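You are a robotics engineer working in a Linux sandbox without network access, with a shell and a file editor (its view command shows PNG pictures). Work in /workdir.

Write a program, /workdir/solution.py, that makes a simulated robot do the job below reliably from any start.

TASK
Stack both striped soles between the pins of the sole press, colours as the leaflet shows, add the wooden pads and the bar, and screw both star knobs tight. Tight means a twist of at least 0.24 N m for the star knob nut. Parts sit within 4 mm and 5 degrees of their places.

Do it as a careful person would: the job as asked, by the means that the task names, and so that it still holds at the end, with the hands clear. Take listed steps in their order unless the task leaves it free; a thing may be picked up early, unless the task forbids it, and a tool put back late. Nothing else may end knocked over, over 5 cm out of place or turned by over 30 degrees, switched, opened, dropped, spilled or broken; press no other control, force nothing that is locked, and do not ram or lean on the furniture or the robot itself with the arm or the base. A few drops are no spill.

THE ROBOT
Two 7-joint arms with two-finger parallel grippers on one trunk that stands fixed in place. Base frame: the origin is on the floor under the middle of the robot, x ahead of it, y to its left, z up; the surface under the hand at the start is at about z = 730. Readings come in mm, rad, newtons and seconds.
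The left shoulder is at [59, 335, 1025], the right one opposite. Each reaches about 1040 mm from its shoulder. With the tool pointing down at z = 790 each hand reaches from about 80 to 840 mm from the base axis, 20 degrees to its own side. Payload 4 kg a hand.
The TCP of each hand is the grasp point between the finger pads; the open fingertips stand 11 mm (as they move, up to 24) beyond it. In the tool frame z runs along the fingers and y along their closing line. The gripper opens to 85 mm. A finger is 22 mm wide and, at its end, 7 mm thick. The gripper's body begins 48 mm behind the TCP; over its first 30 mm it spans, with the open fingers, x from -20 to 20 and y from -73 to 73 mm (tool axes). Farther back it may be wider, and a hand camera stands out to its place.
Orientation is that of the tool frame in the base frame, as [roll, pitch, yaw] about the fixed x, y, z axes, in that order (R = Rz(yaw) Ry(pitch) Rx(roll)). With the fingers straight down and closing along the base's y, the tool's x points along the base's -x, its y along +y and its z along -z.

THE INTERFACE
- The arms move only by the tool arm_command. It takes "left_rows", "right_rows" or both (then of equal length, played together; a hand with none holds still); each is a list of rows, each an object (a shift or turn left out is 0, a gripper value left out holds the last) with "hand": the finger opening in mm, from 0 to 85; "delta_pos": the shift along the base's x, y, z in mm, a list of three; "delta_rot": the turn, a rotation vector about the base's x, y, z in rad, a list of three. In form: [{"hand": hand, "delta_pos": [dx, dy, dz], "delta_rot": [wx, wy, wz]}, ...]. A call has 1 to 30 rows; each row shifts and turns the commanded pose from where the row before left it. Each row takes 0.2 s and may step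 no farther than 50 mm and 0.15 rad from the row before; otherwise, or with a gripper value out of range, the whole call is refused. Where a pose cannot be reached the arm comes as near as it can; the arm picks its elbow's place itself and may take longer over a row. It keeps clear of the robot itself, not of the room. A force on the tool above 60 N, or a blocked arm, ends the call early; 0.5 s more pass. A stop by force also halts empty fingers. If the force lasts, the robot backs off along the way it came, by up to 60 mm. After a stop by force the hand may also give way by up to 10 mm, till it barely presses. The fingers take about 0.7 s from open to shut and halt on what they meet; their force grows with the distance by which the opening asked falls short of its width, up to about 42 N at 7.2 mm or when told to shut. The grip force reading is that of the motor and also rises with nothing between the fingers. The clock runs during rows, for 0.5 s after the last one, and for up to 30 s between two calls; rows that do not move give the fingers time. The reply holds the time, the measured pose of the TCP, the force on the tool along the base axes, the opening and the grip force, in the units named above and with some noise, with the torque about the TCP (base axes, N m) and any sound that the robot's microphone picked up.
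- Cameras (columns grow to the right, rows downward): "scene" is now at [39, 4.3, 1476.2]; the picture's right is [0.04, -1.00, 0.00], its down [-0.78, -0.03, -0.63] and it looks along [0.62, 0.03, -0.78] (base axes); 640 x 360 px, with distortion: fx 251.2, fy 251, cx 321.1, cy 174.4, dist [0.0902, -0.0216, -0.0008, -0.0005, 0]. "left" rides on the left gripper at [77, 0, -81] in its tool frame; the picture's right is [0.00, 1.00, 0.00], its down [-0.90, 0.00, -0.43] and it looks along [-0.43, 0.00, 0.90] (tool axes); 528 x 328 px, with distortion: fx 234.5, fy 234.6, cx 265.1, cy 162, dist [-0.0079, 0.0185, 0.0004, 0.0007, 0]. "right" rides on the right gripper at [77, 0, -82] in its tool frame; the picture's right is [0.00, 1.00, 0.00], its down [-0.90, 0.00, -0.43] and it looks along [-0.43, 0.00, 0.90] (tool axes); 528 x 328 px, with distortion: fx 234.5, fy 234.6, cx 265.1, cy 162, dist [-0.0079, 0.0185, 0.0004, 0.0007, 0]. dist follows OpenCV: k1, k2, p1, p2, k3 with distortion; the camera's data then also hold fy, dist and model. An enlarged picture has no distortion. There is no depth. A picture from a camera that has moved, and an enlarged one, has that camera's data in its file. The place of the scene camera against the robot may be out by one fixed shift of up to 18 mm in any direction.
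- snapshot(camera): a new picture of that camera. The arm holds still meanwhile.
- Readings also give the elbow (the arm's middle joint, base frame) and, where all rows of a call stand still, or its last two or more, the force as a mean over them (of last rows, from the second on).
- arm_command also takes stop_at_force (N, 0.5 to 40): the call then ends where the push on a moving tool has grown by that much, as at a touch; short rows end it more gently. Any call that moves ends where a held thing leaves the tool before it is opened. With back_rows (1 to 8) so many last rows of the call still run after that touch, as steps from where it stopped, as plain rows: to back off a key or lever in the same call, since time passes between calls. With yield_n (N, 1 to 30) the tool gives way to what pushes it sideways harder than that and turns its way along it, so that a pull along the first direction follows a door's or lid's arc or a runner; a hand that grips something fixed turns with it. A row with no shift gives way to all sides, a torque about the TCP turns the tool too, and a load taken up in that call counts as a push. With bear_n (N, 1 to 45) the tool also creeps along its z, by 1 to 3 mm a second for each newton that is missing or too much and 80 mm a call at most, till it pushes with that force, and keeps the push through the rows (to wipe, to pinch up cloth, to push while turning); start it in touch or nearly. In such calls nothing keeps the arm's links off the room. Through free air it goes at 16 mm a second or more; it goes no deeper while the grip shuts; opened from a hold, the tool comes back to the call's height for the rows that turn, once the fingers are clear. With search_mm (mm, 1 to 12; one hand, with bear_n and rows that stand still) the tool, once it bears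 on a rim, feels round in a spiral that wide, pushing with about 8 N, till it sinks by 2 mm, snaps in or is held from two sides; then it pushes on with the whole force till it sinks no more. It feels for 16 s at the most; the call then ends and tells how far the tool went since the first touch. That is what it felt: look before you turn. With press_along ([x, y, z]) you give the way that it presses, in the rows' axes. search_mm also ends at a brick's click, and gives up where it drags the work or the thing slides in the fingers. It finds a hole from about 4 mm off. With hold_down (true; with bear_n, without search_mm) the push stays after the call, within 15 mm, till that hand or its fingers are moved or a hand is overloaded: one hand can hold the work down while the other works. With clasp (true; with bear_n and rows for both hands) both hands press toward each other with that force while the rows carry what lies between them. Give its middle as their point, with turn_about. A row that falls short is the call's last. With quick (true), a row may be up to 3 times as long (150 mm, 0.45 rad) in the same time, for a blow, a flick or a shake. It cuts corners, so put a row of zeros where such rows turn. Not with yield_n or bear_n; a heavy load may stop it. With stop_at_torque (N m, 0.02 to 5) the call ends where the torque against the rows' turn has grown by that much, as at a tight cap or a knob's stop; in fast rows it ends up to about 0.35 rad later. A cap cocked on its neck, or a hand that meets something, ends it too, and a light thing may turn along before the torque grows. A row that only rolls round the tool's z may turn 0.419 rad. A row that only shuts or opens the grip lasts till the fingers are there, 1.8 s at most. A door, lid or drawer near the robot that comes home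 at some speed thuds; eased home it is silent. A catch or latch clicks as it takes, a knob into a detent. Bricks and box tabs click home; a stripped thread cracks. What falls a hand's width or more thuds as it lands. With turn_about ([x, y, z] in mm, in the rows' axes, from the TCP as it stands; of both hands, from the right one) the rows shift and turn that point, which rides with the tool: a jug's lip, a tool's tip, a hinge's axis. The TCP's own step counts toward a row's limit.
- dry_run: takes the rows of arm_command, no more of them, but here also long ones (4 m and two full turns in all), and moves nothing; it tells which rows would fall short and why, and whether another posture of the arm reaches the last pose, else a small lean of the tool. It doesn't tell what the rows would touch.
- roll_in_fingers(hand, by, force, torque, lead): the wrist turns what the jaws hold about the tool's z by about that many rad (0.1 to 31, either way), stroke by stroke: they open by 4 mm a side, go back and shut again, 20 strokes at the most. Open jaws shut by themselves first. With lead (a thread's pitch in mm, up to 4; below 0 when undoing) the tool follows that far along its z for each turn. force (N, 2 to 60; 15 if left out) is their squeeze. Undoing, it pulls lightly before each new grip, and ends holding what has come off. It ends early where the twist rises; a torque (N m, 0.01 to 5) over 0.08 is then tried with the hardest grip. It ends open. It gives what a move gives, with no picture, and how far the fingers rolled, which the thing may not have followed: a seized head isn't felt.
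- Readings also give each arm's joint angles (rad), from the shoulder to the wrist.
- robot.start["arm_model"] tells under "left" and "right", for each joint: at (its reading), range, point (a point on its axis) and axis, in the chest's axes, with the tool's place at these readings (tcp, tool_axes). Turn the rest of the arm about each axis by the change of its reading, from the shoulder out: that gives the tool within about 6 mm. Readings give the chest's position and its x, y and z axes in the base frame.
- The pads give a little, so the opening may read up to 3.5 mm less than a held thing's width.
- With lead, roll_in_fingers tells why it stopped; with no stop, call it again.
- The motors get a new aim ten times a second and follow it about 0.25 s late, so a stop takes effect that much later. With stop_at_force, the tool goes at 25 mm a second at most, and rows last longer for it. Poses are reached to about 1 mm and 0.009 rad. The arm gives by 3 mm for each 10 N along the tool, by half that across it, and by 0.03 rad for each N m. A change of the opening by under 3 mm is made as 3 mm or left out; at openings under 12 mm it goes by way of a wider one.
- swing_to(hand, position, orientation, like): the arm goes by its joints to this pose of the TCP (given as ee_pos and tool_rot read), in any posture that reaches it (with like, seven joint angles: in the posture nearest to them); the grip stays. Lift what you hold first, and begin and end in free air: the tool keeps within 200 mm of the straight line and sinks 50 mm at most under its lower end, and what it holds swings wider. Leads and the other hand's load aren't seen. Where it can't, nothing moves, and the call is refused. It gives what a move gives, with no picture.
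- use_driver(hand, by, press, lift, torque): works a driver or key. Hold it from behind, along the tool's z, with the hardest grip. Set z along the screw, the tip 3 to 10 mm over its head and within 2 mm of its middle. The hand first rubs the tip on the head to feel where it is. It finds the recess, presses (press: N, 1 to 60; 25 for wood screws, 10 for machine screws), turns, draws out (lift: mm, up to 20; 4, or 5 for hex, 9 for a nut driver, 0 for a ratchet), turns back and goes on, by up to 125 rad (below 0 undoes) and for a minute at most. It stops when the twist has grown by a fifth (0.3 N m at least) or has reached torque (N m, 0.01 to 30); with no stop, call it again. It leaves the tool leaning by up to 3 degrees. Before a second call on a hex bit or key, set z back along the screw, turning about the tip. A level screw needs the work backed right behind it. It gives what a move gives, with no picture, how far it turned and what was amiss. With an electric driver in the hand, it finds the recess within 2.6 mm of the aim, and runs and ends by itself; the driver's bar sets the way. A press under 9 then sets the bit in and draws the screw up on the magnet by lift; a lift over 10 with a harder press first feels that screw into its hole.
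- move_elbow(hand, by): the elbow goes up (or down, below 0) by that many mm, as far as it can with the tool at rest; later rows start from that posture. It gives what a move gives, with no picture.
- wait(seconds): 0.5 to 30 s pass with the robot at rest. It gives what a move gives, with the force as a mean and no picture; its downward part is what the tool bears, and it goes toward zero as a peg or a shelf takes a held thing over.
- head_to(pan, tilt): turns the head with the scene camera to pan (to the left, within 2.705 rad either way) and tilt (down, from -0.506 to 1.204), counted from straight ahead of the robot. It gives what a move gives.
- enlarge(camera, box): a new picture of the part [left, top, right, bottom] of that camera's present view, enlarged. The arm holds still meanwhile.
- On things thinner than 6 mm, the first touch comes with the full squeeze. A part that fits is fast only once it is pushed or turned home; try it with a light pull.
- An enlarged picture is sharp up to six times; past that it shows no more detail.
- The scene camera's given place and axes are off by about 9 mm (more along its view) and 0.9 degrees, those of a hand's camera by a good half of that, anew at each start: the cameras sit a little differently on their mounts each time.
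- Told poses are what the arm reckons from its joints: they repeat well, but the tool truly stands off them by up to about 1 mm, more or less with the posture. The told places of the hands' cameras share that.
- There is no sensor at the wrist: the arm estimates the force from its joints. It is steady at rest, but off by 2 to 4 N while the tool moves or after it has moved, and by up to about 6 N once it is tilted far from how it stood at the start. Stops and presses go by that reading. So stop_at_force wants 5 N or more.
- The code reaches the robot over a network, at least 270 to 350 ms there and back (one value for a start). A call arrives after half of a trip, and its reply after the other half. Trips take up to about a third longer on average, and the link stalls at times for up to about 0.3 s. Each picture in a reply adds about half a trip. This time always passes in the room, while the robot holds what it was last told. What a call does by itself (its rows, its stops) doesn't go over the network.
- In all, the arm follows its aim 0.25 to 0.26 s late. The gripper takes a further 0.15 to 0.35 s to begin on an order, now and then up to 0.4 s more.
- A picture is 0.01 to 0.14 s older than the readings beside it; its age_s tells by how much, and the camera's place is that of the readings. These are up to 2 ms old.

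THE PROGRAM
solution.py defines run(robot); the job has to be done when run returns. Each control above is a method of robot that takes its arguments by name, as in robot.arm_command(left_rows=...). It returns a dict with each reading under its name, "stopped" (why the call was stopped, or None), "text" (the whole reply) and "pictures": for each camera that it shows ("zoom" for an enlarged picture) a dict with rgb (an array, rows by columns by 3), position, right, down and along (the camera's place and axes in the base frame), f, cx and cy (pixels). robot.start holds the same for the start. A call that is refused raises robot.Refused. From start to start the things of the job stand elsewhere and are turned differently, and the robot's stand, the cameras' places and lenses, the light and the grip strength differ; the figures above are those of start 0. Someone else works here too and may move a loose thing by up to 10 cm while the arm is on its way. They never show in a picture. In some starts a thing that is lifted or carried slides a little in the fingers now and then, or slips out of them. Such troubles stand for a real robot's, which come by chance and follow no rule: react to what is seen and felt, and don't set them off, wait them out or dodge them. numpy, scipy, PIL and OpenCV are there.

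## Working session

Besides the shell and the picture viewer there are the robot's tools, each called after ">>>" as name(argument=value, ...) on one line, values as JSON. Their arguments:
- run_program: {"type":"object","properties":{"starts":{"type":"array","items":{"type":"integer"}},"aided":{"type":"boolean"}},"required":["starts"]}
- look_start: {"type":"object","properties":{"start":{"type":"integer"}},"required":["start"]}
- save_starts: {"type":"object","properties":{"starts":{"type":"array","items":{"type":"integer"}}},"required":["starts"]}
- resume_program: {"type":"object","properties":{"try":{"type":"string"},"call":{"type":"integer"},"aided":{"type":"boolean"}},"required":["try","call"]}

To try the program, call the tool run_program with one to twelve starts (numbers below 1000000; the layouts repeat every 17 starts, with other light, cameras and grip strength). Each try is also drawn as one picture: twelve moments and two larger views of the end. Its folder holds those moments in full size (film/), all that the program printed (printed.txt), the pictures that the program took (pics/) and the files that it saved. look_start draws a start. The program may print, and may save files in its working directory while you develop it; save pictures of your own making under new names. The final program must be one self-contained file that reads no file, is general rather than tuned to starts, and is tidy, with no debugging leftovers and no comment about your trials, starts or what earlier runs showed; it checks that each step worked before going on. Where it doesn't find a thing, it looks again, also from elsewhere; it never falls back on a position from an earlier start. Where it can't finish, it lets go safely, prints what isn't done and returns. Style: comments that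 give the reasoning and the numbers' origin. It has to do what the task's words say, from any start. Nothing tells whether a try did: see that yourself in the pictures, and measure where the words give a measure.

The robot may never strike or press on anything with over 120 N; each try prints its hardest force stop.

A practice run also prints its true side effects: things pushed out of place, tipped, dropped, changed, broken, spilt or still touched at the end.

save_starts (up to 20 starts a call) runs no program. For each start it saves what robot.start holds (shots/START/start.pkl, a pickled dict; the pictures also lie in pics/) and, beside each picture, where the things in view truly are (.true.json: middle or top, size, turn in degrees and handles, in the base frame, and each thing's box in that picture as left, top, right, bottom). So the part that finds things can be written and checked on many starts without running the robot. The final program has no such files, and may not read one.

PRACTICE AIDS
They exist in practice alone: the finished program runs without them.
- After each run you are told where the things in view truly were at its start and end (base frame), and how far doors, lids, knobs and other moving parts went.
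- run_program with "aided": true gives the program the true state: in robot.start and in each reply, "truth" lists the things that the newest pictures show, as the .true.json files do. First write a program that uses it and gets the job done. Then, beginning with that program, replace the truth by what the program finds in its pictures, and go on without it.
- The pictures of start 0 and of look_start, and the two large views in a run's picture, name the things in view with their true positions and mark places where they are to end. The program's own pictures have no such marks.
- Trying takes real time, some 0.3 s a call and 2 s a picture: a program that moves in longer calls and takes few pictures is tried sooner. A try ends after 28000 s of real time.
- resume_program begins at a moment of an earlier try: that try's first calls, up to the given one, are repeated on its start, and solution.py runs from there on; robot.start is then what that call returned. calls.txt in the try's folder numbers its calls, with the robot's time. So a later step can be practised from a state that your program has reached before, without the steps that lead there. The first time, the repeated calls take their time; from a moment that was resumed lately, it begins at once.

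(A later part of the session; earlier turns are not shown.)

```bash
cd /workdir && wc -l dev/*.py && cat dev/d_job.py
```

```text
   243 dev/a_things.py
   266 dev/b_vision.py
    36 dev/base0.py
   296 dev/c_arm.py
   608 dev/d_job.py
   141 dev/e_debug.py
    17 dev/f_exp.py
    53 dev/f_extra.py
    43 dev/f_lib.py
    51 dev/fit0.py
    48 dev/fit1.py
    15 dev/fk.py
    10 dev/mont.py
    23 dev/mv.py
    19 dev/off.py
    24 dev/t_fingers.py
    14 dev/t_gap.py
    17 dev/t_gap2.py
    16 dev/t_grip.py
    18 dev/t_scene.py
  1958 total
# -------------------------------------------------------------------------------- the job

TRAVEL_HEIGHT = STUD_HEIGHT + 18  # over the plate, for the fingertips and what they carry
MEETING = shift(500, 0, SWING_Z)  # for a handover: both hands reach it, level or upright
ATTEMPTS = 8
SLACK = 1.7  # what is left between a knob and the bar at first: a turn, and the threads' difference
STROKE, STROKES = KNOB.period / 2, 16  # each stroke takes a lobe past one of the jaws
# How far a guess may be off, as (xy, z, tilt, yaw), for a thing that lies flat at a known height,
# that lies about so, that has fallen, and that is held.
FLAT, LYING = (6.0, 0.03, 0.0005, 0.1), (6.0, 6.0, 0.1, 0.1)
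FALLEN, HELD = (8.0, 15.0, 0.25, 0.15), (4.0, 3.0, 0.1, 0.05)


@dataclass(eq=False)
class Part:
    name: str
    postures: tuple  # the things that it may look like; the first is the right way up
    side: int  # the side of the press that it belongs to; 0 for the middle
    seat: np.ndarray  # its final pose in the press's frame
    drop: float  # how far it goes down along its pins or studs
    thing: Thing = None  # the posture in which it was last seen
    pose: np.ndarray = None  # and where
    lost: bool = True  # whether it has to be sought anew
    arm: Arm = None  # the arm that put it in
    tried: tuple = ()  # the holds that it has been taken with
    done: bool = False

    def note(self, found):
        if found.support >= GOOD_SUPPORT:
            self.thing, self.pose, self.lost = found.thing, found.pose, False


# hold: the tool's pose in the thing's frame; roll: what the pick adds; seat: as that arm reckons.
Grip = namedtuple("Grip", "arm hold roll seat")
# What a hand has taken, where that lay, and how it is held.
Load = namedtuple("Load", "arm part home hold")


def parts_in_order():
    parts, stack = [], 0.0

    def add(postures, side, y, entry):
        thing = postures[0]
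        name = f"{SIDES[side]} {thing.name}" if side else thing.name
        parts.append(Part(name, postures, side, shift(0, side * y, stack + thing.height), entry - stack))

    for colour in COLOURS + ("wood",):
        for side in SIDES:
            add(sole_part(side, colour), side, SOLE_Y, PIN_HEIGHT)
        stack = parts[-1].seat[2, 3]
    add((BAR, BAR_ON_SIDE), 0, 0.0, STUD_HEIGHT)
    stack += BAR_HEIGHT
    for side in SIDES:
        add((KNOB, OVERTURNED_KNOB), side, STUD_Y, STUD_HEIGHT)
    return parts


def opening_for(thing):
    """6 mm to spare at each finger: enough for the aim, and clear of the things next to it."""
    return thing.handle.width + 12


def alike(thing):
    """The turns about its own axis that leave the thing as it was."""
    return [turn(z=angle) for angle in np.arange(0, 2 * np.pi - 0.01, thing.period)]


def turned_like(thing, pose, other):
    """Of the poses that look alike, the one that is turned most nearly as the other."""
    return min((pose @ same for same in alike(thing)), key=lambda each: np.linalg.norm(difference(other, each)[3:]))


def apart(thing, a, b):
    """The greatest distance of a point of the thing between two poses: sideways, and in height."""
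    steps = apply(turned_like(thing, a, b), thing.edges[:, POINT]) - apply(b, thing.edges[:, POINT])
    sideways = steps.mean(0, keepdims=True) if thing.name == "knob" else steps  # its turn is of no account
    return np.linalg.norm(sideways[:, :2], axis=1).max(), abs(steps[:, 2]).max()


def holds(thing):
    """Every way to hold the thing, as (cost, hold, roll); upright and in the middle costs nothing."""
    handle = thing.handle
    tip, open_tip = fingertip(handle.shut or handle.width), fingertip(opening_for(thing))
    for flip, lean, roll, offset in product((0, np.pi), handle.leans, handle.rolls, handle.offsets):
        # The lowest corner of the tips stays at the handle's depth, however the hand is tilted.
        lift = 11 * np.sin(abs(lean)) + max(
            (opening_for(thing) / 2 + 7.5) * np.sin(abs(roll)) - (tip - open_tip), 0)
        tips = handle.place @ turn(z=flip) @ shift(offset, 0, lift)
        hold = tips @ DOWN @ turn(y=lean) @ shift(z=-tip)
        yield 4 * abs(lean) + 25 * abs(roll) + abs(offset) / 20, hold, tips @ turn(x=roll) @ inverse(tips)


class Job:
    def __init__(self, robot):
        self.robot = robot
        self.arms = [Arm(robot, side) for side in SIDES]
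        self.parts = parts_in_order()
        self.scene_cast = colour_cast(robot.start["pictures"]["scene"])
        self.scene_camera = None  # in the press's frame
        self.press = None
        self.load = None

    def park(self, but=None):
        for arm in self.arms:
            if arm is not but:
                arm.park()

    def over(self, tool, z):
        """The tool's pose, raised so that what is at height z under it clears the studs."""
        return raised(tool, max(self.press[2, 3] + TRAVEL_HEIGHT - z, 15))

    # ---- finding

    def scene(self, camera, points):
        return View(enlarged(self.robot, "scene", camera, points), camera, self.scene_cast)

    def find_press(self):
        """Finds the press with the scene camera, and then places all three cameras by it."""
        self.park()
        z = TABLE_Z + PLATE_HEIGHT
        for pan in (0.0, 0.4, -0.4):
            self.robot.head_to(pan=pan, tilt=0.9)
            camera = camera_pose(self.robot.snapshot(camera="scene")["pictures"]["scene"])
            middle = turn(z=pan) @ shift(610, 0, z)
            view = self.scene(camera, apply(middle, list(product((-210, 210), (-300, 300), [0]))))
            found = seek(view, [PRESS], [middle], 250, (8, 8, 0.015, 0.1))
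            if found.support:  # seen so obliquely, the plate's front edge misleads; its white lines do not
                view = self.scene(camera, around(PRESS, found.pose, 25))
                found = fit([view], PRESS_LINES, found.pose, (8, 15, 0.015, 0.05))
            if found.support >= GOOD_SUPPORT:
                break
        else:
            raise Setback("the press is not in view")
        self.scene_camera = inverse(found.pose) @ camera
        for arm in self.arms:
            arm.calibrate(shift(*found.pose[:2, 3], z) @ turn(z=yaw_of(found.pose)))
            arm.park()
        self.press = self.arms[0].press

    def twins(self, part):
        """A box round the other side's part: overturned, the one looks just like the other."""
        return [around(other.thing, other.pose, 0) for other in self.parts
                if not other.lost and other.thing.name == part.postures[0].name and other is not part]

    def survey(self, parts):
        """Looks for the parts with the scene camera: each on its own side first, then everywhere."""
        self.park()
        camera, pictures = self.press @ self.scene_camera, {}
        for part in parts:
            thing = part.postures[0]
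            home = 0 if thing is KNOB else part.side
            for area in sorted((0, 1, -1), key=lambda area: abs(area - home)):
                middle = self.press @ shift(y=area * 320)  # the rests stand about so far aside
                if area not in pictures:
                    corners = apply(middle, list(product((-290, 290), (-270, 270), [0])))
                    pictures[area] = enlarged(self.robot, "scene", camera, corners)
                view = View(pictures[area], camera, self.scene_cast, self.twins(part))
                top = raised(middle, thing.height - (0 if area else PLATE_HEIGHT))
                part.note(seek(view, [thing], [top], 280, (6.0, 4.0, 0.03, 0.1)))
                if not part.lost:
                    break

    def overlook(self, part, point):
        """Looks for the part round a point with a hand camera; it may lie askew on other things."""
        arm = self.arms[0 if point[1] > 0 else 1]
        self.park(but=arm)
        ground = shift(point[0], point[1], self.press[2, 3])
        arm.move(arm.viewpoint(ground[:3, 3], 270), opening=85)
        view = arm.look(apply(ground, list(product((-180, 180), (-180, 180), [0]))), self.twins(part))
        level = [raised(ground, part.postures[0].height + z) for z in (-6, 18, 42)]
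        askew = [raised(ground, 25) @ turn(tilt * np.cos(way), tilt * np.sin(way))
                 for tilt in (0.3, 0.6) for way in np.arange(6) * np.pi / 3]
        part.note(seek(view, part.postures, level + askew, 130, FALLEN))

    def find(self, part):
        """Round the place where it was last, then from the head, then all over the table."""
        if part.pose is not None:
            self.overlook(part, part.pose[:3, 3])
        if part.lost:
            self.survey([part])
        for y, x in product((0, 200, -200, 400, -400), (-110, 90)):
            if part.lost:
                self.overlook(part, apply(self.press, [x, y, 0]))
        if part.lost:
            raise Failure(f"the {part.name} is nowhere to be seen")

    def look_at(self, arm, part, radius):
        """Updates the pose of a part under the hand; returns how far it is from where it was."""
        thing, guess = part.thing, part.pose
        view = arm.look(around(thing, guess, radius), self.twins(part))
        # On the slats, which are as high as the plate, or on the table.
        heights = [arm.press[2, 3] + thing.height - drop for drop in (0, PLATE_HEIGHT)]
        found = fit([view], thing, guess, LYING)
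        if found.support < CLEAR_SUPPORT:
            planes = [guess] + [shift(*guess[:2, 3], z) for z in heights]
            found = best_of([found, seek(view, [thing], planes, radius, LYING)])
        if found.support < GOOD_SUPPORT:
            part.lost = True
            raise Setback("it is not where it was")
        found = fit([view], thing, turned_like(thing, found.pose, guess), LYING, reach=2.5)
        # One picture gives the height only to a few mm; if the part lies flat, the surface gives it.
        z = min(heights + [(arm.press @ part.seat)[2, 3]], key=lambda z: abs(found.pose[2, 3] - z))
        level = raised(levelled(found.pose), z - found.pose[2, 3])
        if apart(thing, found.pose, level)[1] < 10:
            flat = fit([view], thing, level, FLAT, reach=3)
            if flat.support >= max(found.support - 0.12, GOOD_SUPPORT):
                found = flat
        part.pose = found.pose
        return max(apart(thing, part.pose, guess))

    # ---- picking

    def grips(self, part, arms):
        """Every arm and hold that reach both the part and its seat, as (cost, grip)."""
        thing = part.thing
        for arm, (cost, hold, roll), same in product(arms, holds(thing), alike(thing)):
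            grip = Grip(arm, same @ hold, same @ roll @ same.T, None)
            pick = part.pose @ grip.roll @ grip.hold
            if not arm.reaches(pick):
                continue
            cost += 0.3 * abs(arm.wrist_turn(pick)) + sum(np.allclose(grip.hold, earlier) for earlier in part.tried)
            if thing.righting is not None:  # the other arm will take it over and put it in
                yield cost + (arm.side == part.side), grip
                continue
            for seat in (arm.press @ part.seat @ other for other in alike(thing)):
                place = self.over(seat @ grip.hold, seat[2, 3] - thing.height)
                if arm.reaches(place):
                    yield cost + 0.3 * abs(arm.wrist_turn(place)) + (arm.side == -part.side), grip._replace(seat=seat)

    def obstacles(self, press, near):
        """Points on the press and on the parts, as far as they are within a hand's reach of `near`."""
        tops = np.vstack([apply(press, press_tops())] + [
            apply(part.pose, part.thing.edges[::2, POINT]) for part in self.parts if not part.lost])
        return columns(tops[np.linalg.norm((tops - near[:3, 3])[:, :2], axis=1) < 150])

    def choose_grip(self, part, arms, at_part):
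        """The cheapest grip, counting in what it lacks of 5 mm of room round the open hand."""
        at_seat = self.obstacles(self.press, self.press @ part.seat)
        boxes = hand_boxes(opening_for(part.thing))
        best, least = None, np.inf
        for cost, grip in sorted(self.grips(part, arms), key=lambda option: option[0]):
            if cost >= least:
                break
            room = most_room(boxes, part.pose @ grip.roll @ grip.hold, at_part)[0]
            if grip.seat is not None:
                room = min(room, clearance(boxes, grip.seat @ grip.hold, at_seat)[0])
            cost += 0.25 * max(5 - room, 0) ** 2 + 10 * (room < 0.5)
            if cost < least:
                best, least = grip, cost
        if best is None:
            part.lost = True
            raise Setback("it lies out of reach")
        return best

    def approach(self, part):
        """Brings a hand over the part, until a look confirms the pose that the grip was chosen for."""
        for allowed in (5, 10, 10, 10):
            grip = self.choose_grip(part, self.arms, self.obstacles(self.press, part.pose))
            self.park(but=grip.arm)
            above = self.over(part.pose @ grip.roll @ grip.hold, part.pose[2, 3] - part.thing.height)
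            grip.arm.move(grip.arm.drawn_in(above), opening=opening_for(part.thing))
            if self.look_at(grip.arm, part, 110) < allowed and grip.arm.reaches(part.pose @ grip.roll @ grip.hold):
                return grip
        raise Setback("it does not lie still")

    @staticmethod
    def reach_round(arm, goal, height):
        """Lowers the open fingers round a thing; after a touch, once more a little to each side."""
        for aside in (0.0, 1.2, -1.2):
            aim = goal @ shift(y=aside)
            if aside:
                arm.move(raised(aim, height + 5))
            short = arm.feel(aim)
            if short <= 3:
                if short:  # the tips stand on what the thing lies on, and shutting pushes them out further
                    arm.move(raised(arm.pose, 2))
                return
        raise Setback("the fingers met something")

    def pick(self, part, grip):
        arm, thing = grip.arm, part.thing
        arm.move(raised(part.pose @ grip.roll @ grip.hold, thing.height + 14), step=20)
        if self.look_at(arm, part, 25) > 8:
            raise Setback("it has moved")
        _, goal = most_room(hand_boxes(opening_for(thing)), part.pose @ grip.roll @ grip.hold,
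                            self.obstacles(arm.press, part.pose))
        self.reach_round(arm, goal, thing.height)
        arm.grip(thing.handle.shut)
        home = goal @ inverse(grip.hold)  # it gives way to the shutting fingers
        self.load = Load(arm, part, home, inverse(home) @ arm.pose)
        self.check_held()
        if arm.feel(raised(arm.pose, 12), force=20):
            raise Setback("it does not come along")
        arm.move(arm.drawn_in(self.over(arm.pose, part.pose[2, 3] - thing.height + 12)), step=20)
        self.check_held()

    def check_held(self):
        if not self.load.arm.holds(self.load.part.thing):
            raise Setback("the fingers do not hold it")

    # ---- placing

    def look_in_hand(self, hold):
        """Fits the held part, which may have slid from that hold; returns the fit and the new hold."""
        self.check_held()
        arm, part = self.load.arm, self.load.part
        thing = squeezed(part.thing, arm.gap)._replace(spots=[])  # on edge, white is shaded to grey
        views = [arm.look(around(thing, arm.pose @ inverse(hold), 15))]
        guess = arm.pose @ inverse(hold)
        if thing.name == "bar":  # its ends are out of the hand camera's view
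            views.append(self.scene(arm.press @ self.scene_camera, around(thing, guess, 30)))
        # Between flat pads a thing can slide and tip about the closing line, but not roll. Only the
        # bar may stay askew there, when a rolled hand has taken it.
        locked = np.cross(hold[:3, 1], [0, 0, 1]) * (thing.name != "bar")
        found = fit(views, thing, guess, HELD, locked=locked)
        if found.support < CLEAR_SUPPORT:
            tips = arm.pose @ shift(z=fingertip(arm.gap))
            slides = [tips @ shift(x, 0, z) @ turn(y=pitch) @ inverse(tips) @ guess
                      for x, z, pitch in product((-10, 0, 10), (0, 5), np.linspace(-0.3, 0.3, 5))]
            others = best_of(fit(views, thing, slid, HELD, locked=locked) for slid in slides)
            if others.support > found.support + 0.08:
                found = others
        pose = fit(views, thing, found.pose, HELD, reach=2.5, locked=locked).pose
        return found._replace(pose=pose), inverse(pose) @ arm.pose

    def see_load(self):
        """Brings the load's hold up to date; returns the pose of what is held."""
        found, hold = self.look_in_hand(self.load.hold)
        if found.support < GOOD_SUPPORT:
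            raise Setback("it cannot be made out in the fingers")
        self.load = self.load._replace(hold=hold)
        return found.pose

    def turn_over(self, part):
        """Passes a tumbled part to the other hand, which takes it by its top; returns that grip."""
        giver, thing, righting = self.load.arm, part.postures[0], part.thing.righting
        empty = taker = self.arms[giver is self.arms[0]]
        self.see_load()
        giver.park()
        # The part's top faces the taker. The giver points down if it can, else it has its camera up.
        to_tool = inverse(righting) @ self.load.hold
        offer = max((MEETING @ turn(x=-taker.side * np.pi / 2) @ turn(z=roll) @ to_tool
                     for roll in np.arange(0, 2 * np.pi, 0.1)), key=lambda tool: tool[2, 0] - 3 * tool[2, 2])
        try:
            giver.swing(offer, LEVEL_JOINTS)
            giver.move(offer, step=25)
            offered = replace(part, thing=thing, pose=offer @ inverse(to_tool))
            grip = self.choose_grip(offered, [taker], np.vstack(giver.fingers()))
            goal = offered.pose @ grip.hold @ shift(z=1.5)  # the two arms' errors add up: rather too deep
            taker.swing(goal @ shift(z=-150), LEVEL_JOINTS)
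            for back in (150, 45):
                taker.move(goal @ shift(z=-back), opening=opening_for(thing))
            if taker.feel(goal) <= 3:
                taker.grip(thing.handle.shut)
            if not taker.holds(thing):
                raise Setback("the other hand does not get hold of it")
            empty, part.thing, part.arm = giver, thing, taker
            self.load = Load(taker, part, grip.seat, inverse(offered.pose) @ taker.pose)
            return grip
        finally:
            empty.grip(85)
            empty.move(empty.drawn_in(empty.pose @ shift(z=-150)), step=25)
            empty.park()
            self.load.arm.park()

    def line_up(self, part, grip):
        """Brings the held part to 5 mm over its pins or studs; returns how it is held."""
        arm, seat = grip.arm, grip.seat
        bottom = seat[2, 3] - part.thing.height
        arm.move(self.over(seat @ self.load.hold, bottom), step=25)
        hover = raised(seat, part.drop + 5)
        for attempt in range(7):
            pose, hold = self.see_load(), self.load.hold
            aside, height = apart(part.thing, pose, hover)
            # The joints stick by half a millimetre; the tapers and chamfers catch 1.6 mm and more.
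            if aside < 0.7 + 0.15 * attempt and height < 2.5:
                return hold
            if aside > 3 or tilt_of(pose) > 0.05:  # set it right before it goes lower
                arm.move(self.over(seat @ hold, bottom), step=15)
            arm.feel(hover @ hold, step=5)
        raise Setback("it cannot be lined up")

    def place(self, part, grip):
        arm, seat = grip.arm, grip.seat
        hold = self.line_up(part, grip)
        # If the fingertips reach below the part, they land first; it then drops that little.
        tips = corners_of((-11, -arm.gap / 2, 0), (11, arm.gap / 2, fingertip(arm.gap)))
        below = -part.thing.height - apply(hold, tips)[:, 2].min()
        arm.feel(raised(seat, max(below + 0.5, 0)) @ hold)
        # Foam that catches on a pin turns in the fingers with too little force to be felt.
        found, _ = self.look_in_hand(hold)
        if found.support >= GOOD_SUPPORT and apart(part.thing, found.pose, seat)[1] > 0.7 * part.drop:
            raise Setback("it does not go down")
        self.let_go(arm, part.thing)
        arm.move(self.over(arm.pose, seat[2, 3] - part.thing.height + 45), step=20)
        part.pose = seat
        self.look_at(arm, part, 25)
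        if not self.is_seated(arm, part):
            raise Setback("it does not sit in its place")

    def let_go(self, arm, thing):
        arm.grip(opening_for(thing))
        self.load = None
        arm.feel(raised(arm.pose, 20), force=15, step=5)

    @staticmethod
    def is_seated(arm, part):
        """Within the task's 4 mm, and not caught on top of a pin or a stud.

        What is not caught lies flat, though its own shadow may make its outline look tilted.
        """
        aside, height = apart(part.thing, part.pose, arm.press @ part.seat)
        return part.thing.righting is None and aside < 4 and height < 0.4 * part.drop

    # ---- the knobs

    def set_on_stud(self, part, grip):
        arm, on_thread = grip.arm, raised(grip.seat, THREAD_LENGTH)
        hold = self.line_up(part, grip)
        if arm.feel(on_thread @ hold, step=2) > 3:  # it stands on the stud's rim
            arm.command([{}] * 3, bear_n=10, search_mm=4)
        arm.command([{}] * 3, bear_n=6)
        if max(apart(KNOB, self.look_in_hand(hold)[0].pose, on_thread)) > 4.5:
            raise Setback("it does not go onto the stud")
        part.pose, self.load = on_thread, None

    def knob_grip(self, part, heading=0.0):
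        """The tool's pose round a knob on its stud, with the wrist so far from its middle."""
        position = apply(part.pose @ KNOB.handle.place, [0, 0, fingertip(KNOB.handle.width)])
        return hand_pose(position, 0, 0, part.arm.bearing(hand_pose(position, 0, 0, 0)) + heading)

    def reach_knob(self, part):
        arm, grip = part.arm, self.knob_grip(part)
        if distance(arm.pose, grip) > 5:
            self.park(but=arm)
            if arm.squeezes:
                arm.grip(opening_for(KNOB))
            arm.move(raised(grip, 40), opening=opening_for(KNOB))
            if arm.feel(grip) > 3:
                raise Setback("the fingers met something")

    @staticmethod
    def see_knob(part):
        seat = part.arm.press @ part.seat
        view = part.arm.look(around(KNOB, part.pose, 20))
        found = seek(view, [KNOB], [seat, raised(seat, THREAD_LENGTH)], 10, LYING)
        if found.support < GOOD_SUPPORT:
            raise Setback("it cannot be made out on its stud")
        return found.pose

    def leave_knob(self, part):
        """Lets go and looks; returns how far the knob stands over its place."""
        arm = part.arm
        arm.grip(WIDE)
        arm.feel(raised(arm.pose, 20), force=15, step=5)
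        height = (self.see_knob(part) - arm.press @ part.seat)[2, 3]
        arm.rise(arm.pose[2, 3] + 40)
        return height

    def spin(self, part, height, squeeze, torque):
        """Spins a knob down to that height over its place, or till it meets that torque.

        The reading's scatter ends a call now and then, too. So the knob has met something only
        when two calls in a row have got no further.
        """
        seat, stalls = part.arm.press @ part.seat, 0
        for _ in range(16):  # a call makes about two turns
            depth = part.pose[2, 3] - seat[2, 3] - height
            if depth < 0.05 or stalls == 2:
                break
            self.reach_knob(part)
            made = part.arm.roll(depth, squeeze, torque)
            part.pose = raised(part.pose, -made)
            stalls = stalls + 1 if made < 0.03 else 0

    def run_down(self, part):
        """Screws a knob down to about a turn over the bar, and no further.

        The studs stand outside the pads: a knob that goes on by itself levers the other end of
        the bar up by eight times as much, over the thread that the other knob needs.
        """
        self.spin(part, SLACK, squeeze=15, torque=0.4)
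        height = self.leave_knob(part)
        if height > SLACK + 3:  # the picture gives it to 2 mm
            part.pose = raised(part.arm.press @ part.seat, height - 2)
            raise Setback("it has not gone down the thread")

    def snug(self, part, ease):
        """Spins a knob till it touches the bar, with a squeeze that slips there, and eases it by that angle."""
        self.spin(part, -SLACK, squeeze=6, torque=0.07)
        part.pose = part.arm.press @ part.seat
        if ease:
            part.arm.move(self.knob_grip(part, -ease / 2), opening=WIDE)
            part.arm.wrench(-ease)
        if abs(self.leave_knob(part)) > 4:
            raise Setback("it does not stand on the bar")

    def tighten(self, part):
        """Twists a knob till the jaws slip on it; returns whether it turned at all.

        The wrist feels alike whether the jaws slip or the knob drags on the bar; the pictures
        tell them apart, to 0.01 rad. The twist is read to 0.05 N m.
        """
        arm, start = part.arm, self.knob_grip(part, STROKE / 2)
        self.reach_knob(part)
        arm.move(start, opening=WIDE)
        yaw, moved = yaw_of(self.see_knob(part)), False
        for _ in range(STROKES):
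            twist = arm.wrench(STROKE)
            arm.move(start)
            before, yaw = yaw, yaw_of(self.see_knob(part))
            if STROKE / 2 + wrapped(before - yaw - STROKE / 2, KNOB.period) > 0.05:
                moved = True
            elif twist > TIGHT + 0.05:
                break
        else:
            raise Setback("it does not get tight")
        if abs(self.leave_knob(part)) > 4:
            raise Setback("it is not in its place")
        print(f"The {part.name} holds a twist of {twist:.2f} N m.")
        return moved

    # ---- the whole

    def put_back(self):
        """Lays what a hand holds where it came from, and notes where the part is to be sought."""
        arm, part, home, hold = self.load
        back = raised(home, 1) @ hold
        if arm.holds(part.thing) and distance(arm.pose, back) > 3:
            stuck = arm.feel(self.over(arm.pose, arm.pose[2, 3] - fingertip(arm.gap)), force=25, step=5)
            if not stuck:
                with suppress(Setback):
                    arm.move(arm.drawn_in(self.over(back, home[2, 3] - part.thing.height)), step=25)
                    arm.feel(back, step=4)
        part.pose, part.lost = arm.pose @ inverse(hold), distance(arm.pose, back) > 15
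        self.let_go(arm, part.thing)

    def recover(self):
        """Empties both hands and takes them up."""
        if self.load:
            self.put_back()
        for arm in self.arms:
            if arm.squeezes:
                arm.grip(min(arm.gap + 12, 85))
            arm.rise(TABLE_Z + PLATE_HEIGHT + TRAVEL_HEIGHT + 25)

    def put_in(self, part):
        if part.lost:
            self.find(part)
        grip = self.approach(part)
        part.arm, part.tried = grip.arm, part.tried + (grip.hold,)
        if part.thing is not KNOB and self.is_seated(grip.arm, part):  # it has fallen into its place
            return
        self.pick(part, grip)
        if part.thing.righting is not None:
            grip = self.turn_over(part)
        if part.thing is KNOB:
            self.set_on_stud(part, grip)
        else:
            self.place(part, grip)

    def persist(self, name, step, *arguments):
        for _ in range(ATTEMPTS):
            try:
                return step(*arguments)
            except Setback as setback:
                print(f"The {name}: {setback}.")
                self.recover()
        raise Failure(f"the {name} failed {ATTEMPTS} times")

    def add(self, part):
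        self.persist(part.name, self.put_in, part)
        if part.thing is KNOB:
            self.persist(part.name, self.run_down, part)
        else:
            part.done = True

    def do(self):
        self.persist("press", self.find_press)
        self.persist("survey", self.survey, self.parts)
        for part in self.parts:
            self.add(part)
        # The first knob to touch lifts the bar's far end up to the other one. Eased by a quarter
        # turn, it lets that end down on its pad again, and the bar is clamped level.
        left, right = self.parts[-2:]
        self.persist(left.name, self.snug, left, np.pi / 2)
        self.persist(right.name, self.snug, right, 0.0)
        # Each knob changes the load on the other one: take turns till one is found tight as it is.
        for knob, other in ((left, right), (right, left)) * 3:
            knob.done = False
            moved = self.persist(knob.name, self.tighten, knob)
            knob.done = True
            if other.done and not moved:
                break


def run(robot):
    job = Job(robot)
    try:
        job.do()
    except (Failure, Setback, robot.Refused) as reason:
        print(f"Stopped: {reason}.")
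    try:
        job.recover()
        job.park()
    except (Setback, robot.Refused) as reason:
        print(f"The hands are not parked: {reason}.")
    print("Not done:", ", ".join(part.name for part in job.parts if not part.done) or "nothing")
```

```bash
cd /workdir && cat dev/a_things.py && cat dev/c_arm.py
```

```text
"""Stacks two striped soles in the sole press, adds the pads and the bar, and tightens both knobs.

Every thing is found by its outline: a coarse search in a picture redrawn as seen from above, then
a fit of the thing's edges to the picture. The clearances (0.8 mm at the pins and the studs) are
smaller than the errors of the told poses, so each part is lined up from a picture that shows both
the part in the fingers and the press: what is wrong with that camera's place then cancels.

Units are mm, rad and N. Poses are 4 x 4 matrices in the base frame.
"""
from collections import namedtuple
from contextlib import suppress
from dataclasses import dataclass, replace
from itertools import product

import cv2
import numpy as np
from scipy.interpolate import CubicSpline
from scipy.optimize import least_squares
from scipy.spatial.transform import Rotation


# ------------------------------------------------------------------------------------ poses

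def shift(x=0.0, y=0.0, z=0.0):
    pose = np.eye(4)
    pose[:3, 3] = x, y, z
    return pose


def turn(x=0.0, y=0.0, z=0.0):
    """The turn given by a rotation vector."""
    pose = np.eye(4)
    pose[:3, :3] = Rotation.from_rotvec([x, y, z]).as_matrix()
    return pose


def inverse(pose):
    return np.linalg.inv(pose)


def apply(pose, points):
    return np.asarray(points, float) @ pose[:3, :3].T + pose[:3, 3]


def corners_of(low, high):
    return np.array(list(product(*zip(low, high))))


def rotvec(pose):
    return Rotation.from_matrix(pose[:3, :3]).as_rotvec()


def difference(a, b):
    """The shift and the turn that take pose a to pose b, in a's axes."""
    step = inverse(a) @ b
    return np.r_[step[:3, 3], rotvec(step)]


def stepped(pose, step):
    """The counterpart of difference."""
    return pose @ shift(*step[:3]) @ turn(*step[3:])


def yaw_of(pose):
    return np.arctan2(pose[1, 0], pose[0, 0])


def tilt_of(pose):
    return np.arccos(np.clip(pose[2, 2], -1, 1))


def distance(a, b):
    return np.linalg.norm(a[:3, 3] - b[:3, 3])


def levelled(pose):
    return shift(*pose[:3, 3]) @ turn(z=yaw_of(pose))


def raised(pose, by):
    return shift(z=by) @ pose


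def wrapped(angle, period=2 * np.pi):
    return (angle + period / 2) % period - period / 2


# ----------------------------------------------------------------------------------- things
# All sizes are measured from enlarged hand camera pictures taken from several sides. A thing's
# origin is the middle of its top face. The press has x toward the toes and y to the left.

SIDES = {1: "left", -1: "right"}
TABLE_Z = 730.0
COLOURS = ("black", "orange", "white", "blue", "yellow")  # the leaflet's steps 2 to 6, bottom first
PLATE_SIZE, PLATE_HEIGHT, SLAT_HEIGHT = (188.0, 268.0), 12.0, 12.0
LAYER_HEIGHT, PAD_HEIGHT = 6.0, 14.0
SOLE_Y = 47.6  # each sole's middle lies this far to its side of the plate's middle
PIN_HEIGHT, PIN_RADIUS = 42.0, 3.0
RIGHT_PINS = ((-70.5, -67.1), (-70.0, -29.4), (32.9, -80.3), (36.7, -14.5), (69.1, -60.8), (72.5, -23.6))
STUD_Y, STUD_HEIGHT, STUD_RADIUS, STUD_PITCH = 116.0, 76.0, 4.0, 1.25  # M8
BAR_SIZE, BAR_HEIGHT, BAR_HOLE_RADIUS = (26.0, 262.0), 14.0, 4.75
KNOB_HEIGHT, STAR_HEIGHT, KNOB_HOLE_RADIUS = 21.0, 13.5, 4.25
THREAD_LENGTH = 7.7  # a knob slides onto its stud up to this far from the bar
TIGHT = 0.24  # N m, from the task

# The right sole's outline, anticlockwise, x toward the toe; the left one is its mirror image.
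SOLE_OUTLINE = np.array([
    (73.1, 16.6), (67.3, 23.2), (59.0, 27.0), (50.0, 28.9), (41.0, 29.4), (31.9, 28.5),
    (23.1, 26.5), (14.5, 23.8), (6.1, 20.7), (-2.3, 17.7), (-10.8, 15.3), (-19.5, 14.5),
    (-28.3, 15.3), (-37.0, 17.0), (-45.8, 18.9), (-55.0, 19.6), (-64.2, 17.3), (-71.3, 11.5),
    (-74.4, 3.2), (-74.3, -5.8), (-71.0, -13.7), (-64.6, -18.7), (-56.5, -21.0), (-47.8, -21.9),
    (-38.7, -22.2), (-29.7, -22.4), (-20.8, -23.2), (-12.0, -24.4), (-3.1, -25.8), (5.7, -27.4),
    (14.6, -28.8), (23.5, -29.4), (32.2, -28.9), (40.8, -27.2), (49.0, -24.1), (56.6, -19.8),
    (63.1, -14.4), (68.7, -8.1), (73.0, -0.4), (74.7, 8.1)])

# The columns of an outline, which has one row for each of its points.
POINT, OUTWARD, WALL, PAINTED = slice(0, 3), slice(3, 6), 6, 7


def outline(xy, wall, painted=False):
    """A closed edge with the material on its left, over a side wall that goes `wall` mm down."""
    along = np.roll(xy, -1, 0) - np.roll(xy, 1, 0)
    along /= np.linalg.norm(along, axis=1, keepdims=True)
    one = np.ones(len(xy))
    return np.c_[xy, 0 * one, along[:, 1], -along[:, 0], 0 * one, wall * one, painted * one]


def sole_outline(side, wall, painted=False):
    corners = SOLE_OUTLINE if side < 0 else SOLE_OUTLINE[::-1] * [1, -1]
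    curve = CubicSpline(np.arange(len(corners) + 1), np.r_[corners, corners[:1]], bc_type="periodic")
    return outline(curve(np.arange(0, len(corners), 0.25)), wall, painted)


def box_outline(size, wall, spacing):
    corners = np.array([(1, -1), (1, 1), (-1, 1), (-1, -1)]) * np.array(size) / 2
    sides = []
    for a, b in zip(corners, np.roll(corners, -1, 0)):
        length = np.linalg.norm(b - a)
        xy = np.linspace(a, b, max(int(length / spacing), 12))
        sides.append(outline(xy, wall)[1:-1])  # the corners are rounded
    return np.vstack(sides)


def hole_outline(y, radius):
    angle = np.linspace(2 * np.pi, 0, 24, endpoint=False)
    return outline(np.c_[radius * np.cos(angle), y + radius * np.sin(angle)], 0.0)


def knob_outline(depth):
    """The star, with its upper face so far below the mouth of the hole."""
    angle = np.linspace(0, 2 * np.pi, 80, endpoint=False)
    radius = 16.7 + 1.75 * np.cos(5 * angle)  # five lobes, one of them on the x axis
    star = outline(np.c_[radius * np.cos(angle), radius * np.sin(angle)], STAR_HEIGHT)
    star[:, POINT] -= [0, 0, depth]
    return np.r_[star, hole_outline(0.0, KNOB_HOLE_RADIUS)]


def painted_sole(side):
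    """The white line on the plate: 1.5 mm wide, just inside the sole's edge."""
    line = sole_outline(side, 0.0, painted=True)[::2]
    line[:, POINT] += [0, side * SOLE_Y, 0] - 0.75 * line[:, OUTWARD]
    return line


# place: the pose of the fingertips' middle, x along the pads; width: the thing's, between them;
# shut: the opening to ask for; leans, rolls: the turns of the hand that it allows, about the
# closing line and across it; offsets: the shifts along x that it allows.
Handle = namedtuple("Handle", "place width shut leans rolls offsets", defaults=((0.0,), (0.0,), (0.0,)))
# edges: its outline; spots: (x, y, colour) on its top; period: the turn after which it looks alike;
# righting: if this is how a thing looks that has tumbled, the pose of its proper frame in this one.
Thing = namedtuple("Thing", "name edges spots height period handle righting", defaults=(None, None))


def overturned(thing, edges, handle):
    return thing._replace(edges=edges, handle=handle, righting=shift(z=-thing.height) @ turn(x=np.pi))


def sole_part(side, colour):
    """A pad or a layer: the right way up, and overturned.

    It is taken at the waist, where there are no pins. Overturned, it is taken across the narrowest
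    line through the ball, which leaves the waist to the other hand.
    """
    leans = np.linspace(-0.42, 0.42, 13)
    if colour == "wood":
        name, height = "pad", PAD_HEIGHT
        # Here the edges are parallel over the 22 mm of a finger, so that the grip cannot twist it.
        waist = Handle(shift(-25.2, side * 3.2, 3.5 - height) @ turn(z=side * 0.066), 39.8, 0.0, leans)
    else:
        name, height = colour + " layer", LAYER_HEIGHT
        # Foam squeezes out of a shallow grip, so the tips go below its bottom, 3 mm clear of the
        # slat under its heel. On so thin a thing the jaws first shut with their full force, to
        # 28 mm. Asked for more than that, they spring back and may lose it; 28 mm gives 12 to 16 N.
        waist = Handle(shift(-23.2, side * 3.4, -1.5 - height) @ turn(z=side * 0.066), 39.8, 28.0, leans)
    ball = Handle(shift(32.4, 0, waist.place[2, 3]) @ turn(z=side * 0.26), 56.4, waist.shut and 44.6, leans)
    spots = [(x, 0, colour) for x in (-55, -30, 0, 25, 50)]
    thing = Thing(name, sole_outline(side, height), spots, height, 2 * np.pi, waist)
    return thing, overturned(thing, sole_outline(-side, height), ball)


def squeezed(thing, gap):
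    """The thing as it looks between fingers with that gap: foam gets narrower all along."""
    if not thing.handle.shut:
        return thing
    place, edges = thing.handle.place, thing.edges.copy()
    narrower = np.diag([1, min((gap - 0.5) / thing.handle.width, 1), 1, 1])
    edges[:, POINT] = apply(place @ narrower @ inverse(place), edges[:, POINT])
    return thing._replace(edges=edges)


PLATE_EDGES = box_outline(PLATE_SIZE, PLATE_HEIGHT, 5.0)
PRESS_LINES = Thing("press", np.r_[painted_sole(1), painted_sole(-1)],
                    [(x, y, "green") for x in (-50, 50) for y in (-105, 0, 105)], PLATE_HEIGHT, 2 * np.pi)
PRESS = PRESS_LINES._replace(edges=np.r_[PLATE_EDGES, PRESS_LINES.edges])
# The bar lies behind the press, often beyond the reach of an upright hand.
BAR = Thing("bar", np.r_[box_outline(BAR_SIZE, BAR_HEIGHT, 3.0), hole_outline(STUD_Y, BAR_HOLE_RADIUS),
                         hole_outline(-STUD_Y, BAR_HOLE_RADIUS)],
            [(0, STUD_Y, "hole"), (0, -STUD_Y, "hole"), (0, 0, "grey")], BAR_HEIGHT, np.pi,
            Handle(shift(z=1.5 - BAR_HEIGHT) @ turn(z=np.pi / 2), BAR_SIZE[0], 0.0,
                   np.linspace(-0.64, 0.64, 9), np.linspace(-0.21, 0.21, 13), np.linspace(-36, 36, 7)))
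# On its side, it is taken off its middle, to leave room for the hand that takes it over.
BAR_ON_SIDE = Thing("bar", box_outline((BAR_HEIGHT, BAR_SIZE[1]), BAR_SIZE[0], 3.0),
                    [(0, y, "grey") for y in (-100, 0, 100)], BAR_SIZE[0], np.pi,
                    BAR.handle._replace(place=shift(z=-8) @ BAR.handle.place, width=BAR_HEIGHT, offsets=(-36, 36)),
                    shift(BAR_HEIGHT / 2, 0, -BAR_SIZE[0] / 2) @ turn(y=np.pi / 2))
# The pads close on the star's lobes, alike from all sides. The hand has to be upright, since it
# turns the knob about its own axis.
KNOB = Thing("knob", knob_outline(0.0), [(x, y, "black") for x in (-7, 7) for y in (-7, 7)], KNOB_HEIGHT,
             2 * np.pi / 5, Handle(shift(z=1.5 - STAR_HEIGHT), 34.3, 0.0))
# The hand that takes it over has room only crosswise to this grip.
OVERTURNED_KNOB = overturned(KNOB, knob_outline(KNOB_HEIGHT - STAR_HEIGHT),
                             KNOB.handle._replace(place=shift(z=2.5 - KNOB_HEIGHT) @ turn(z=np.pi / 2)))


def press_tops():
    """Points on the upper edges of the press itself: what a hand from above may hit."""
    posts = [(x, side * y, PIN_HEIGHT, PIN_RADIUS) for x, y in RIGHT_PINS for side in (1, -1)]
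    posts += [(0, side * STUD_Y, STUD_HEIGHT, STUD_RADIUS) for side in (1, -1)]
    rims = [(x + radius * np.cos(angle), y + radius * np.sin(angle), z)
            for x, y, z, radius in posts for angle in np.arange(8) * np.pi / 4]
    return np.r_[PLATE_EDGES[:, POINT], rims]


# ------------------------------------------------------------------------------------- arms

class Setback(Exception):
    """A step did not work; it can be begun anew after another look."""


class Failure(Exception):
    """The job cannot be finished."""


DOWN = turn(x=np.pi)  # fingers down, the camera on the side of +x
SHOULDER = np.array([59.0, 335.0, 1025.0])
WRIST_BEHIND_TCP = 309.5  # from the arm model, as is the stretched arm's 735 mm to the wrist
WRIST_REACH = 724.0
WRIST_TURN = 2.8  # the last joint ends at 3.05
# Elbow up and the last joint near its middle; the left arm's joints count as the right one's mirrored.
PARK_JOINTS = [-0.4, 0.2, -0.1, 1.8, 0.0, 1.1, 0.0]
LEVEL_JOINTS = [-0.4, 1.0, -0.6, 1.7, -1.2, 1.2, 1.7]  # elbow up, the hand level and pointing inward
SWING_Z = TABLE_Z + 290  # clears the studs by a swing's dip of 50 mm and by the length of a sole
# The hand as boxes, measured in the hand camera's pictures. A finger and its links: the half width
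# along x, from and to how far outward of the pad's face, from and to how far back from the tip.
FINGER = ((11, 0, 7.5, 0, 38), (8, 7, 14, 18, 40), (12, 0, 34, 38, 50), (12, 0, 46, 50, 90), (20, -5, 15, 47, 80))
PALM = ((-24, -37, -90), (24, 37, -47))
WIDE = 70.0  # an opening that shows the camera all of a knob between the fingers
HAND_CAMERA = ((49, -28, -110), (105, 28, -54))  # round a 42 mm cube that stands askew


def hand_pose(position, lean_x, lean_y, heading):
    return shift(*position) @ turn(lean_x, lean_y) @ turn(z=heading) @ DOWN


def attitude(pose):
    """The counterpart of hand_pose: the hand's lean about the base's x and y, and its heading."""
    x, y, z = pose[:3, 2]
    lean = np.array([y, -x]) / np.sinc(np.arccos(np.clip(-z, -1, 1)) / np.pi)
    return np.r_[lean, yaw_of(turn(*-lean) @ pose)]


def fingertip(gap):
    """How far the tips stand beyond the TCP: they swing on links, from 11 mm open to 24 mm shut."""
    return np.sqrt(57.15 ** 2 - (gap / 2 - 4.9) ** 2) - 32.4


def gripper_boxes(gap):
    """The fingers and the palm in the tool frame, each box as its lowest and its highest corner."""
    tip = fingertip(gap)
    return [np.sort([(-half_width, side * (gap / 2 + inner), tip - front),
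                     (half_width, side * (gap / 2 + outer), tip - back)], axis=0)
            for side in (1, -1) for half_width, inner, outer, front, back in FINGER] + [np.array(PALM)]


def hand_boxes(gap):
    return gripper_boxes(gap) + [np.array(HAND_CAMERA)]


def columns(tops):
    """Points, 5 mm apart, all the way from the tops down to the table."""
    points = np.vstack([tops - [0, 0, depth] for depth in np.arange(0, tops[:, 2].max() - TABLE_Z, 5)])
    return points[points[:, 2] > TABLE_Z]


def clearance(boxes, tool, points, asides=(0.0,)):
    """How close the hand's boxes come to the points, for each shift of it along the closing line."""
    local = apply(inverse(tool), points)
    least = np.full(len(asides), np.inf)
    for low, high in boxes:
        near = local[((low - 10 < local) & (local < high + 10)).all(1)]
        near = near - np.outer(asides, [0, 1, 0])[:, None]
        gaps = np.linalg.norm(near - np.clip(near, low, high), axis=2)
        least = np.minimum(least, gaps.min(1, initial=np.inf))
    return least


def most_room(boxes, tool, points):
    """The room round the hand and its pose, moved off centre if it has less than 4 mm.

    The bar may lie only 10 mm from the plate, and a finger is 7.5 mm thick.
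    """
    asides = np.linspace(-5, 5, 21)
    rooms = clearance(boxes, tool, points, asides)
    best = np.argmax(np.minimum(rooms, 4) - 0.01 * abs(asides))
    return rooms[best], tool @ shift(y=asides[best])


class Arm:
    """One arm with its camera, and where the press stands as this arm reckons."""

    def __init__(self, robot, side):
        self.robot, self.side, self.name = robot, side, SIDES[side]
        self.shoulder = SHOULDER * [1, side, 1]
        self.reading = robot.start
        self.pose = self.told_pose()
        picture = robot.start["pictures"][self.name]
        self.cast = colour_cast(picture)
        self.mount = self.told_mount = inverse(self.pose) @ camera_pose(picture)
        self.press = None
        self.parked = False

    def told_pose(self):
        pose = shift(*self.reading[self.name + "_ee_pos"])
        pose[:3, :3] = Rotation.from_euler("xyz", self.reading[self.name + "_tool_rot"]).as_matrix()
        return pose

    @property
    def gap(self):
        return self.reading[self.name + "_finger_gap"]

    @property
    def joints(self):
        return np.array(self.reading[self.name + "_joint angles"])

    @property
    def twist(self):
        """The torque against a clockwise turn, seen from above."""
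        return self.reading[self.name + "_ft_torque"][2]

    @property
    def squeezes(self):
        return self.reading[self.name + "_finger_force"] > 1.5

    def holds(self, thing):
        """Foam may leave the gap that was asked for, as does air; the grip force tells them apart."""
        handle = thing.handle
        return self.squeezes and (handle.shut or handle.width) - 4 < self.gap < handle.width + 4

    def to_wrist(self, pose):
        return apply(pose, [0, 0, -WRIST_BEHIND_TCP]) - self.shoulder

    def bearing(self, pose):
        x, y, _ = self.to_wrist(pose)
        return np.arctan2(y, x)

    def wrist_turn(self, pose):
        """About the last joint's angle: the hand's heading against that of the arm."""
        return wrapped(attitude(pose)[2] - self.bearing(pose))

    def reaches(self, pose):
        return np.linalg.norm(self.to_wrist(pose)) < WRIST_REACH and abs(self.wrist_turn(pose)) < WRIST_TURN

    def drawn_in(self, pose):
        """The pose, shifted toward the shoulder if it would stretch the arm out."""
        x, y, z = self.to_wrist(pose)
        excess = max(1 - np.sqrt((WRIST_REACH + 4) ** 2 - z ** 2) / np.hypot(x, y), 0)
        return shift(-excess * x, -excess * y) @ pose

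    def rows_to(self, goal, step):
        """A straight way with gentle ends, turning the way round that the wrist allows."""
        start = self.pose
        change = attitude(goal) - attitude(start)
        wound = -self.side * self.joints[6]  # tells on which side of half a turn the wrist stands
        wound += wrapped(self.wrist_turn(start) - wound)
        change[2] = self.wrist_turn(goal) - wound + self.bearing(goal) - self.bearing(start)
        length = max(distance(start, goal) / step, np.linalg.norm(change) / 0.13)
        count = int(length) + 3 if length > 1 else 1
        speeds = np.minimum(np.minimum(np.arange(count), np.arange(count)[::-1]) + 1, 3)
        way = [start] + [self.drawn_in(hand_pose((start + share * (goal - start))[:3, 3],
                                                 *attitude(start) + share * change))
                         for share in np.cumsum(speeds) / speeds.sum()]
        return [{"delta_pos": (after - before)[:3, 3].tolist(),
                 "delta_rot": rotvec(after @ inverse(before)).tolist()} for before, after in zip(way, way[1:])]

    def command(self, rows, **options):
        """Returns why the rows were stopped, or None."""
        self.parked = False
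        for first in range(0, len(rows), 30):
            self.reading = self.robot.arm_command(**{self.name + "_rows": rows[first:first + 30]}, **options)
            if self.reading["stopped"]:
                break
        self.pose = self.told_pose()
        return self.reading["stopped"]

    def move(self, goal, step=42.0, opening=None):
        """Through free air, with at most `step` mm in a row."""
        rows = self.rows_to(goal, step)
        if opening is not None:
            rows[0]["hand"] = opening
        stopped = self.command(rows)
        if stopped or distance(self.pose, goal) > 5:
            raise Setback(f"the {self.name} arm did not arrive ({stopped or 'out of reach'})")
        self.pose = goal

    def feel(self, goal, force=8.0, step=3.0):
        """Slowly, stopping at a touch; returns how many mm were left to go then.

        The force reading is off by up to 4 N on the move, so 8 N is a touch for sure. The stop
        comes 0.25 s late, which at 3 mm a row adds about 12 N.
        """
        if self.command(self.rows_to(goal, step), stop_at_force=force):
            return distance(self.pose, goal)
        self.pose = goal
        return 0.0

    def grip(self, opening):
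        self.command([{"hand": opening}])

    def roll(self, depth, squeeze, torque):
        """Screws a knob down by so many mm, or till the twist rises; returns the mm that were made."""
        per_rad = STUD_PITCH / (2 * np.pi)
        self.reading = self.robot.roll_in_fingers(
            hand=self.name, by=min(depth / per_rad, 31), lead=STUD_PITCH, force=squeeze, torque=torque)
        self.pose, self.parked = self.told_pose(), False
        return self.reading["fingers rolled"] * per_rad

    def wrench(self, angle):
        """One clockwise stroke with the hardest grip; returns the highest twist on its way.

        Slipping jaws bite more and less as the lobes pass, hence four readings. These hold up to
        0.3 N m of the joints' own friction, which is what remains when the fingers open.
        """
        self.grip(0)
        count, twists = int(abs(angle) / 0.4) + 1, []
        for _ in range(4):
            self.command([{"delta_rot": [0.0, 0.0, -angle / 4 / count]}] * count)
            twists.append(self.twist)
        self.grip(WIDE)
        return max(twists) - self.twist

    def rise(self, z):
        if self.pose[2, 3] < z:
            self.command(self.rows_to(self.drawn_in(raised(self.pose, z - self.pose[2, 3])), 20.0))

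    def park(self):
        """Beside the work, where the arm hides nothing from the scene camera."""
        if self.parked:
            return
        goal = hand_pose((380, self.side * 500, SWING_Z), 0, 0, self.side * 0.4)
        self.rise(TABLE_Z + 130)
        # Rows do not undo an odd posture; and from a level hand, they may sink the elbow onto the table.
        if abs(self.joints - PARK_JOINTS)[[0, 2, 4]].max() > 1.3 or self.pose[2, 2] > -0.5:
            self.swing(goal, PARK_JOINTS)
        self.move(goal)
        self.parked = True

    def swing(self, goal, like):
        """By the joints, if there is such a way; the rows that follow take the hand there otherwise."""
        self.rise(SWING_Z)
        with suppress(self.robot.Refused):
            self.reading = self.robot.swing_to(
                hand=self.name, position=goal[:3, 3].tolist(), like=like,
                orientation=Rotation.from_matrix(goal[:3, :3]).as_euler("xyz").tolist())
            self.pose, self.parked = self.told_pose(), False

    def fingers(self):
        """The corners of the boxes that make up the gripper."""
        return [apply(self.pose, corners_of(*box)) for box in gripper_boxes(self.gap)]

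    def look(self, points, blockers=()):
        picture = enlarged(self.robot, self.name, self.pose @ self.mount, points)
        # The camera's told place is steadier than the TCP's reading.
        self.pose = camera_pose(picture) @ inverse(self.told_mount)
        return View(picture, self.pose @ self.mount, self.cast, self.fingers() + list(blockers))

    def viewpoint(self, point, away, heading=0.0, sideways=0.0, inward=0.0):
        """A pose with the point in the picture's middle, leaning inward as far as the reach needs."""
        x, y, _ = point - self.shoulder
        for lean in np.arange(inward, 1.0, 0.05):
            facing = turn(z=np.arctan2(y, x)) @ turn(sideways, -lean, 0) @ turn(z=heading) @ DOWN
            # The fingers stand in the picture's lower half: aim a little below the point.
            pose = shift(*point - apply(facing @ self.mount, [0, -0.12 * away, away])) @ facing
            if self.reaches(pose):
                return pose
        raise Setback(f"the {self.name} arm cannot look at {np.round(point)}")

    def calibrate(self, press):
        """Finds the camera's true mount and the press from views with the hand turned and tilted.

        The mount is off by up to 7 mm. That error turns with the hand, while the press stands
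        still; the turns show it sideways, the tilts along the hand.
        """
        views = ((0, 0, 0), (1.5, 0, 0), (0.5, 0.5, 0), (-0.5, -0.5, 0), (-1.5, 0, 0), (0, 0, 0.6))
        told_mounts, sightings = [], []
        for heading, sideways, inward in views:
            self.move(self.viewpoint(press[:3, 3], 235, heading, sideways, inward), opening=85)
            told = self.told_pose()
            view = self.look(around(PRESS, press, 35))
            told_mounts.append(difference(self.told_mount, inverse(told) @ self.pose @ self.told_mount))
            found = seek(view, [PRESS], [press], 40, (8, 8, 0.03, 0.05))
            if found.support >= PRESS_SUPPORT:
                press = levelled(found.pose)
                sightings.append((view.pose @ inverse(self.mount) @ self.told_mount, inverse(view.pose) @ found.pose))
        if len(sightings) < len(views) - 1:
            raise Setback(f"the {self.name} camera does not make out the press")
        press[2, 3] = TABLE_Z + PLATE_HEIGHT

        def misfit(steps):
            # Weights: the scatter of one view, the mount's told error, and a level press on the table.
            errors = [difference(stepped(press, steps[6:]), stepped(camera, steps[:6]) @ seen)
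                      / [0.3, 0.3, 0.5, 0.004, 0.004, 0.002] for camera, seen in sightings]
            return np.r_[np.ravel(errors), steps / [5, 5, 5, 0.01, 0.01, 0.01, 50, 50, 1, 0.002, 0.002, 1]]

        steps = least_squares(misfit, np.zeros(12), loss="soft_l1", x_scale=([1] * 3 + [0.005] * 3) * 2).x
        self.told_mount = stepped(self.told_mount, np.median(told_mounts, 0))
        self.mount, self.press = stepped(self.told_mount, steps[:6]), stepped(press, steps[6:])
        self.pose = self.told_pose()
```

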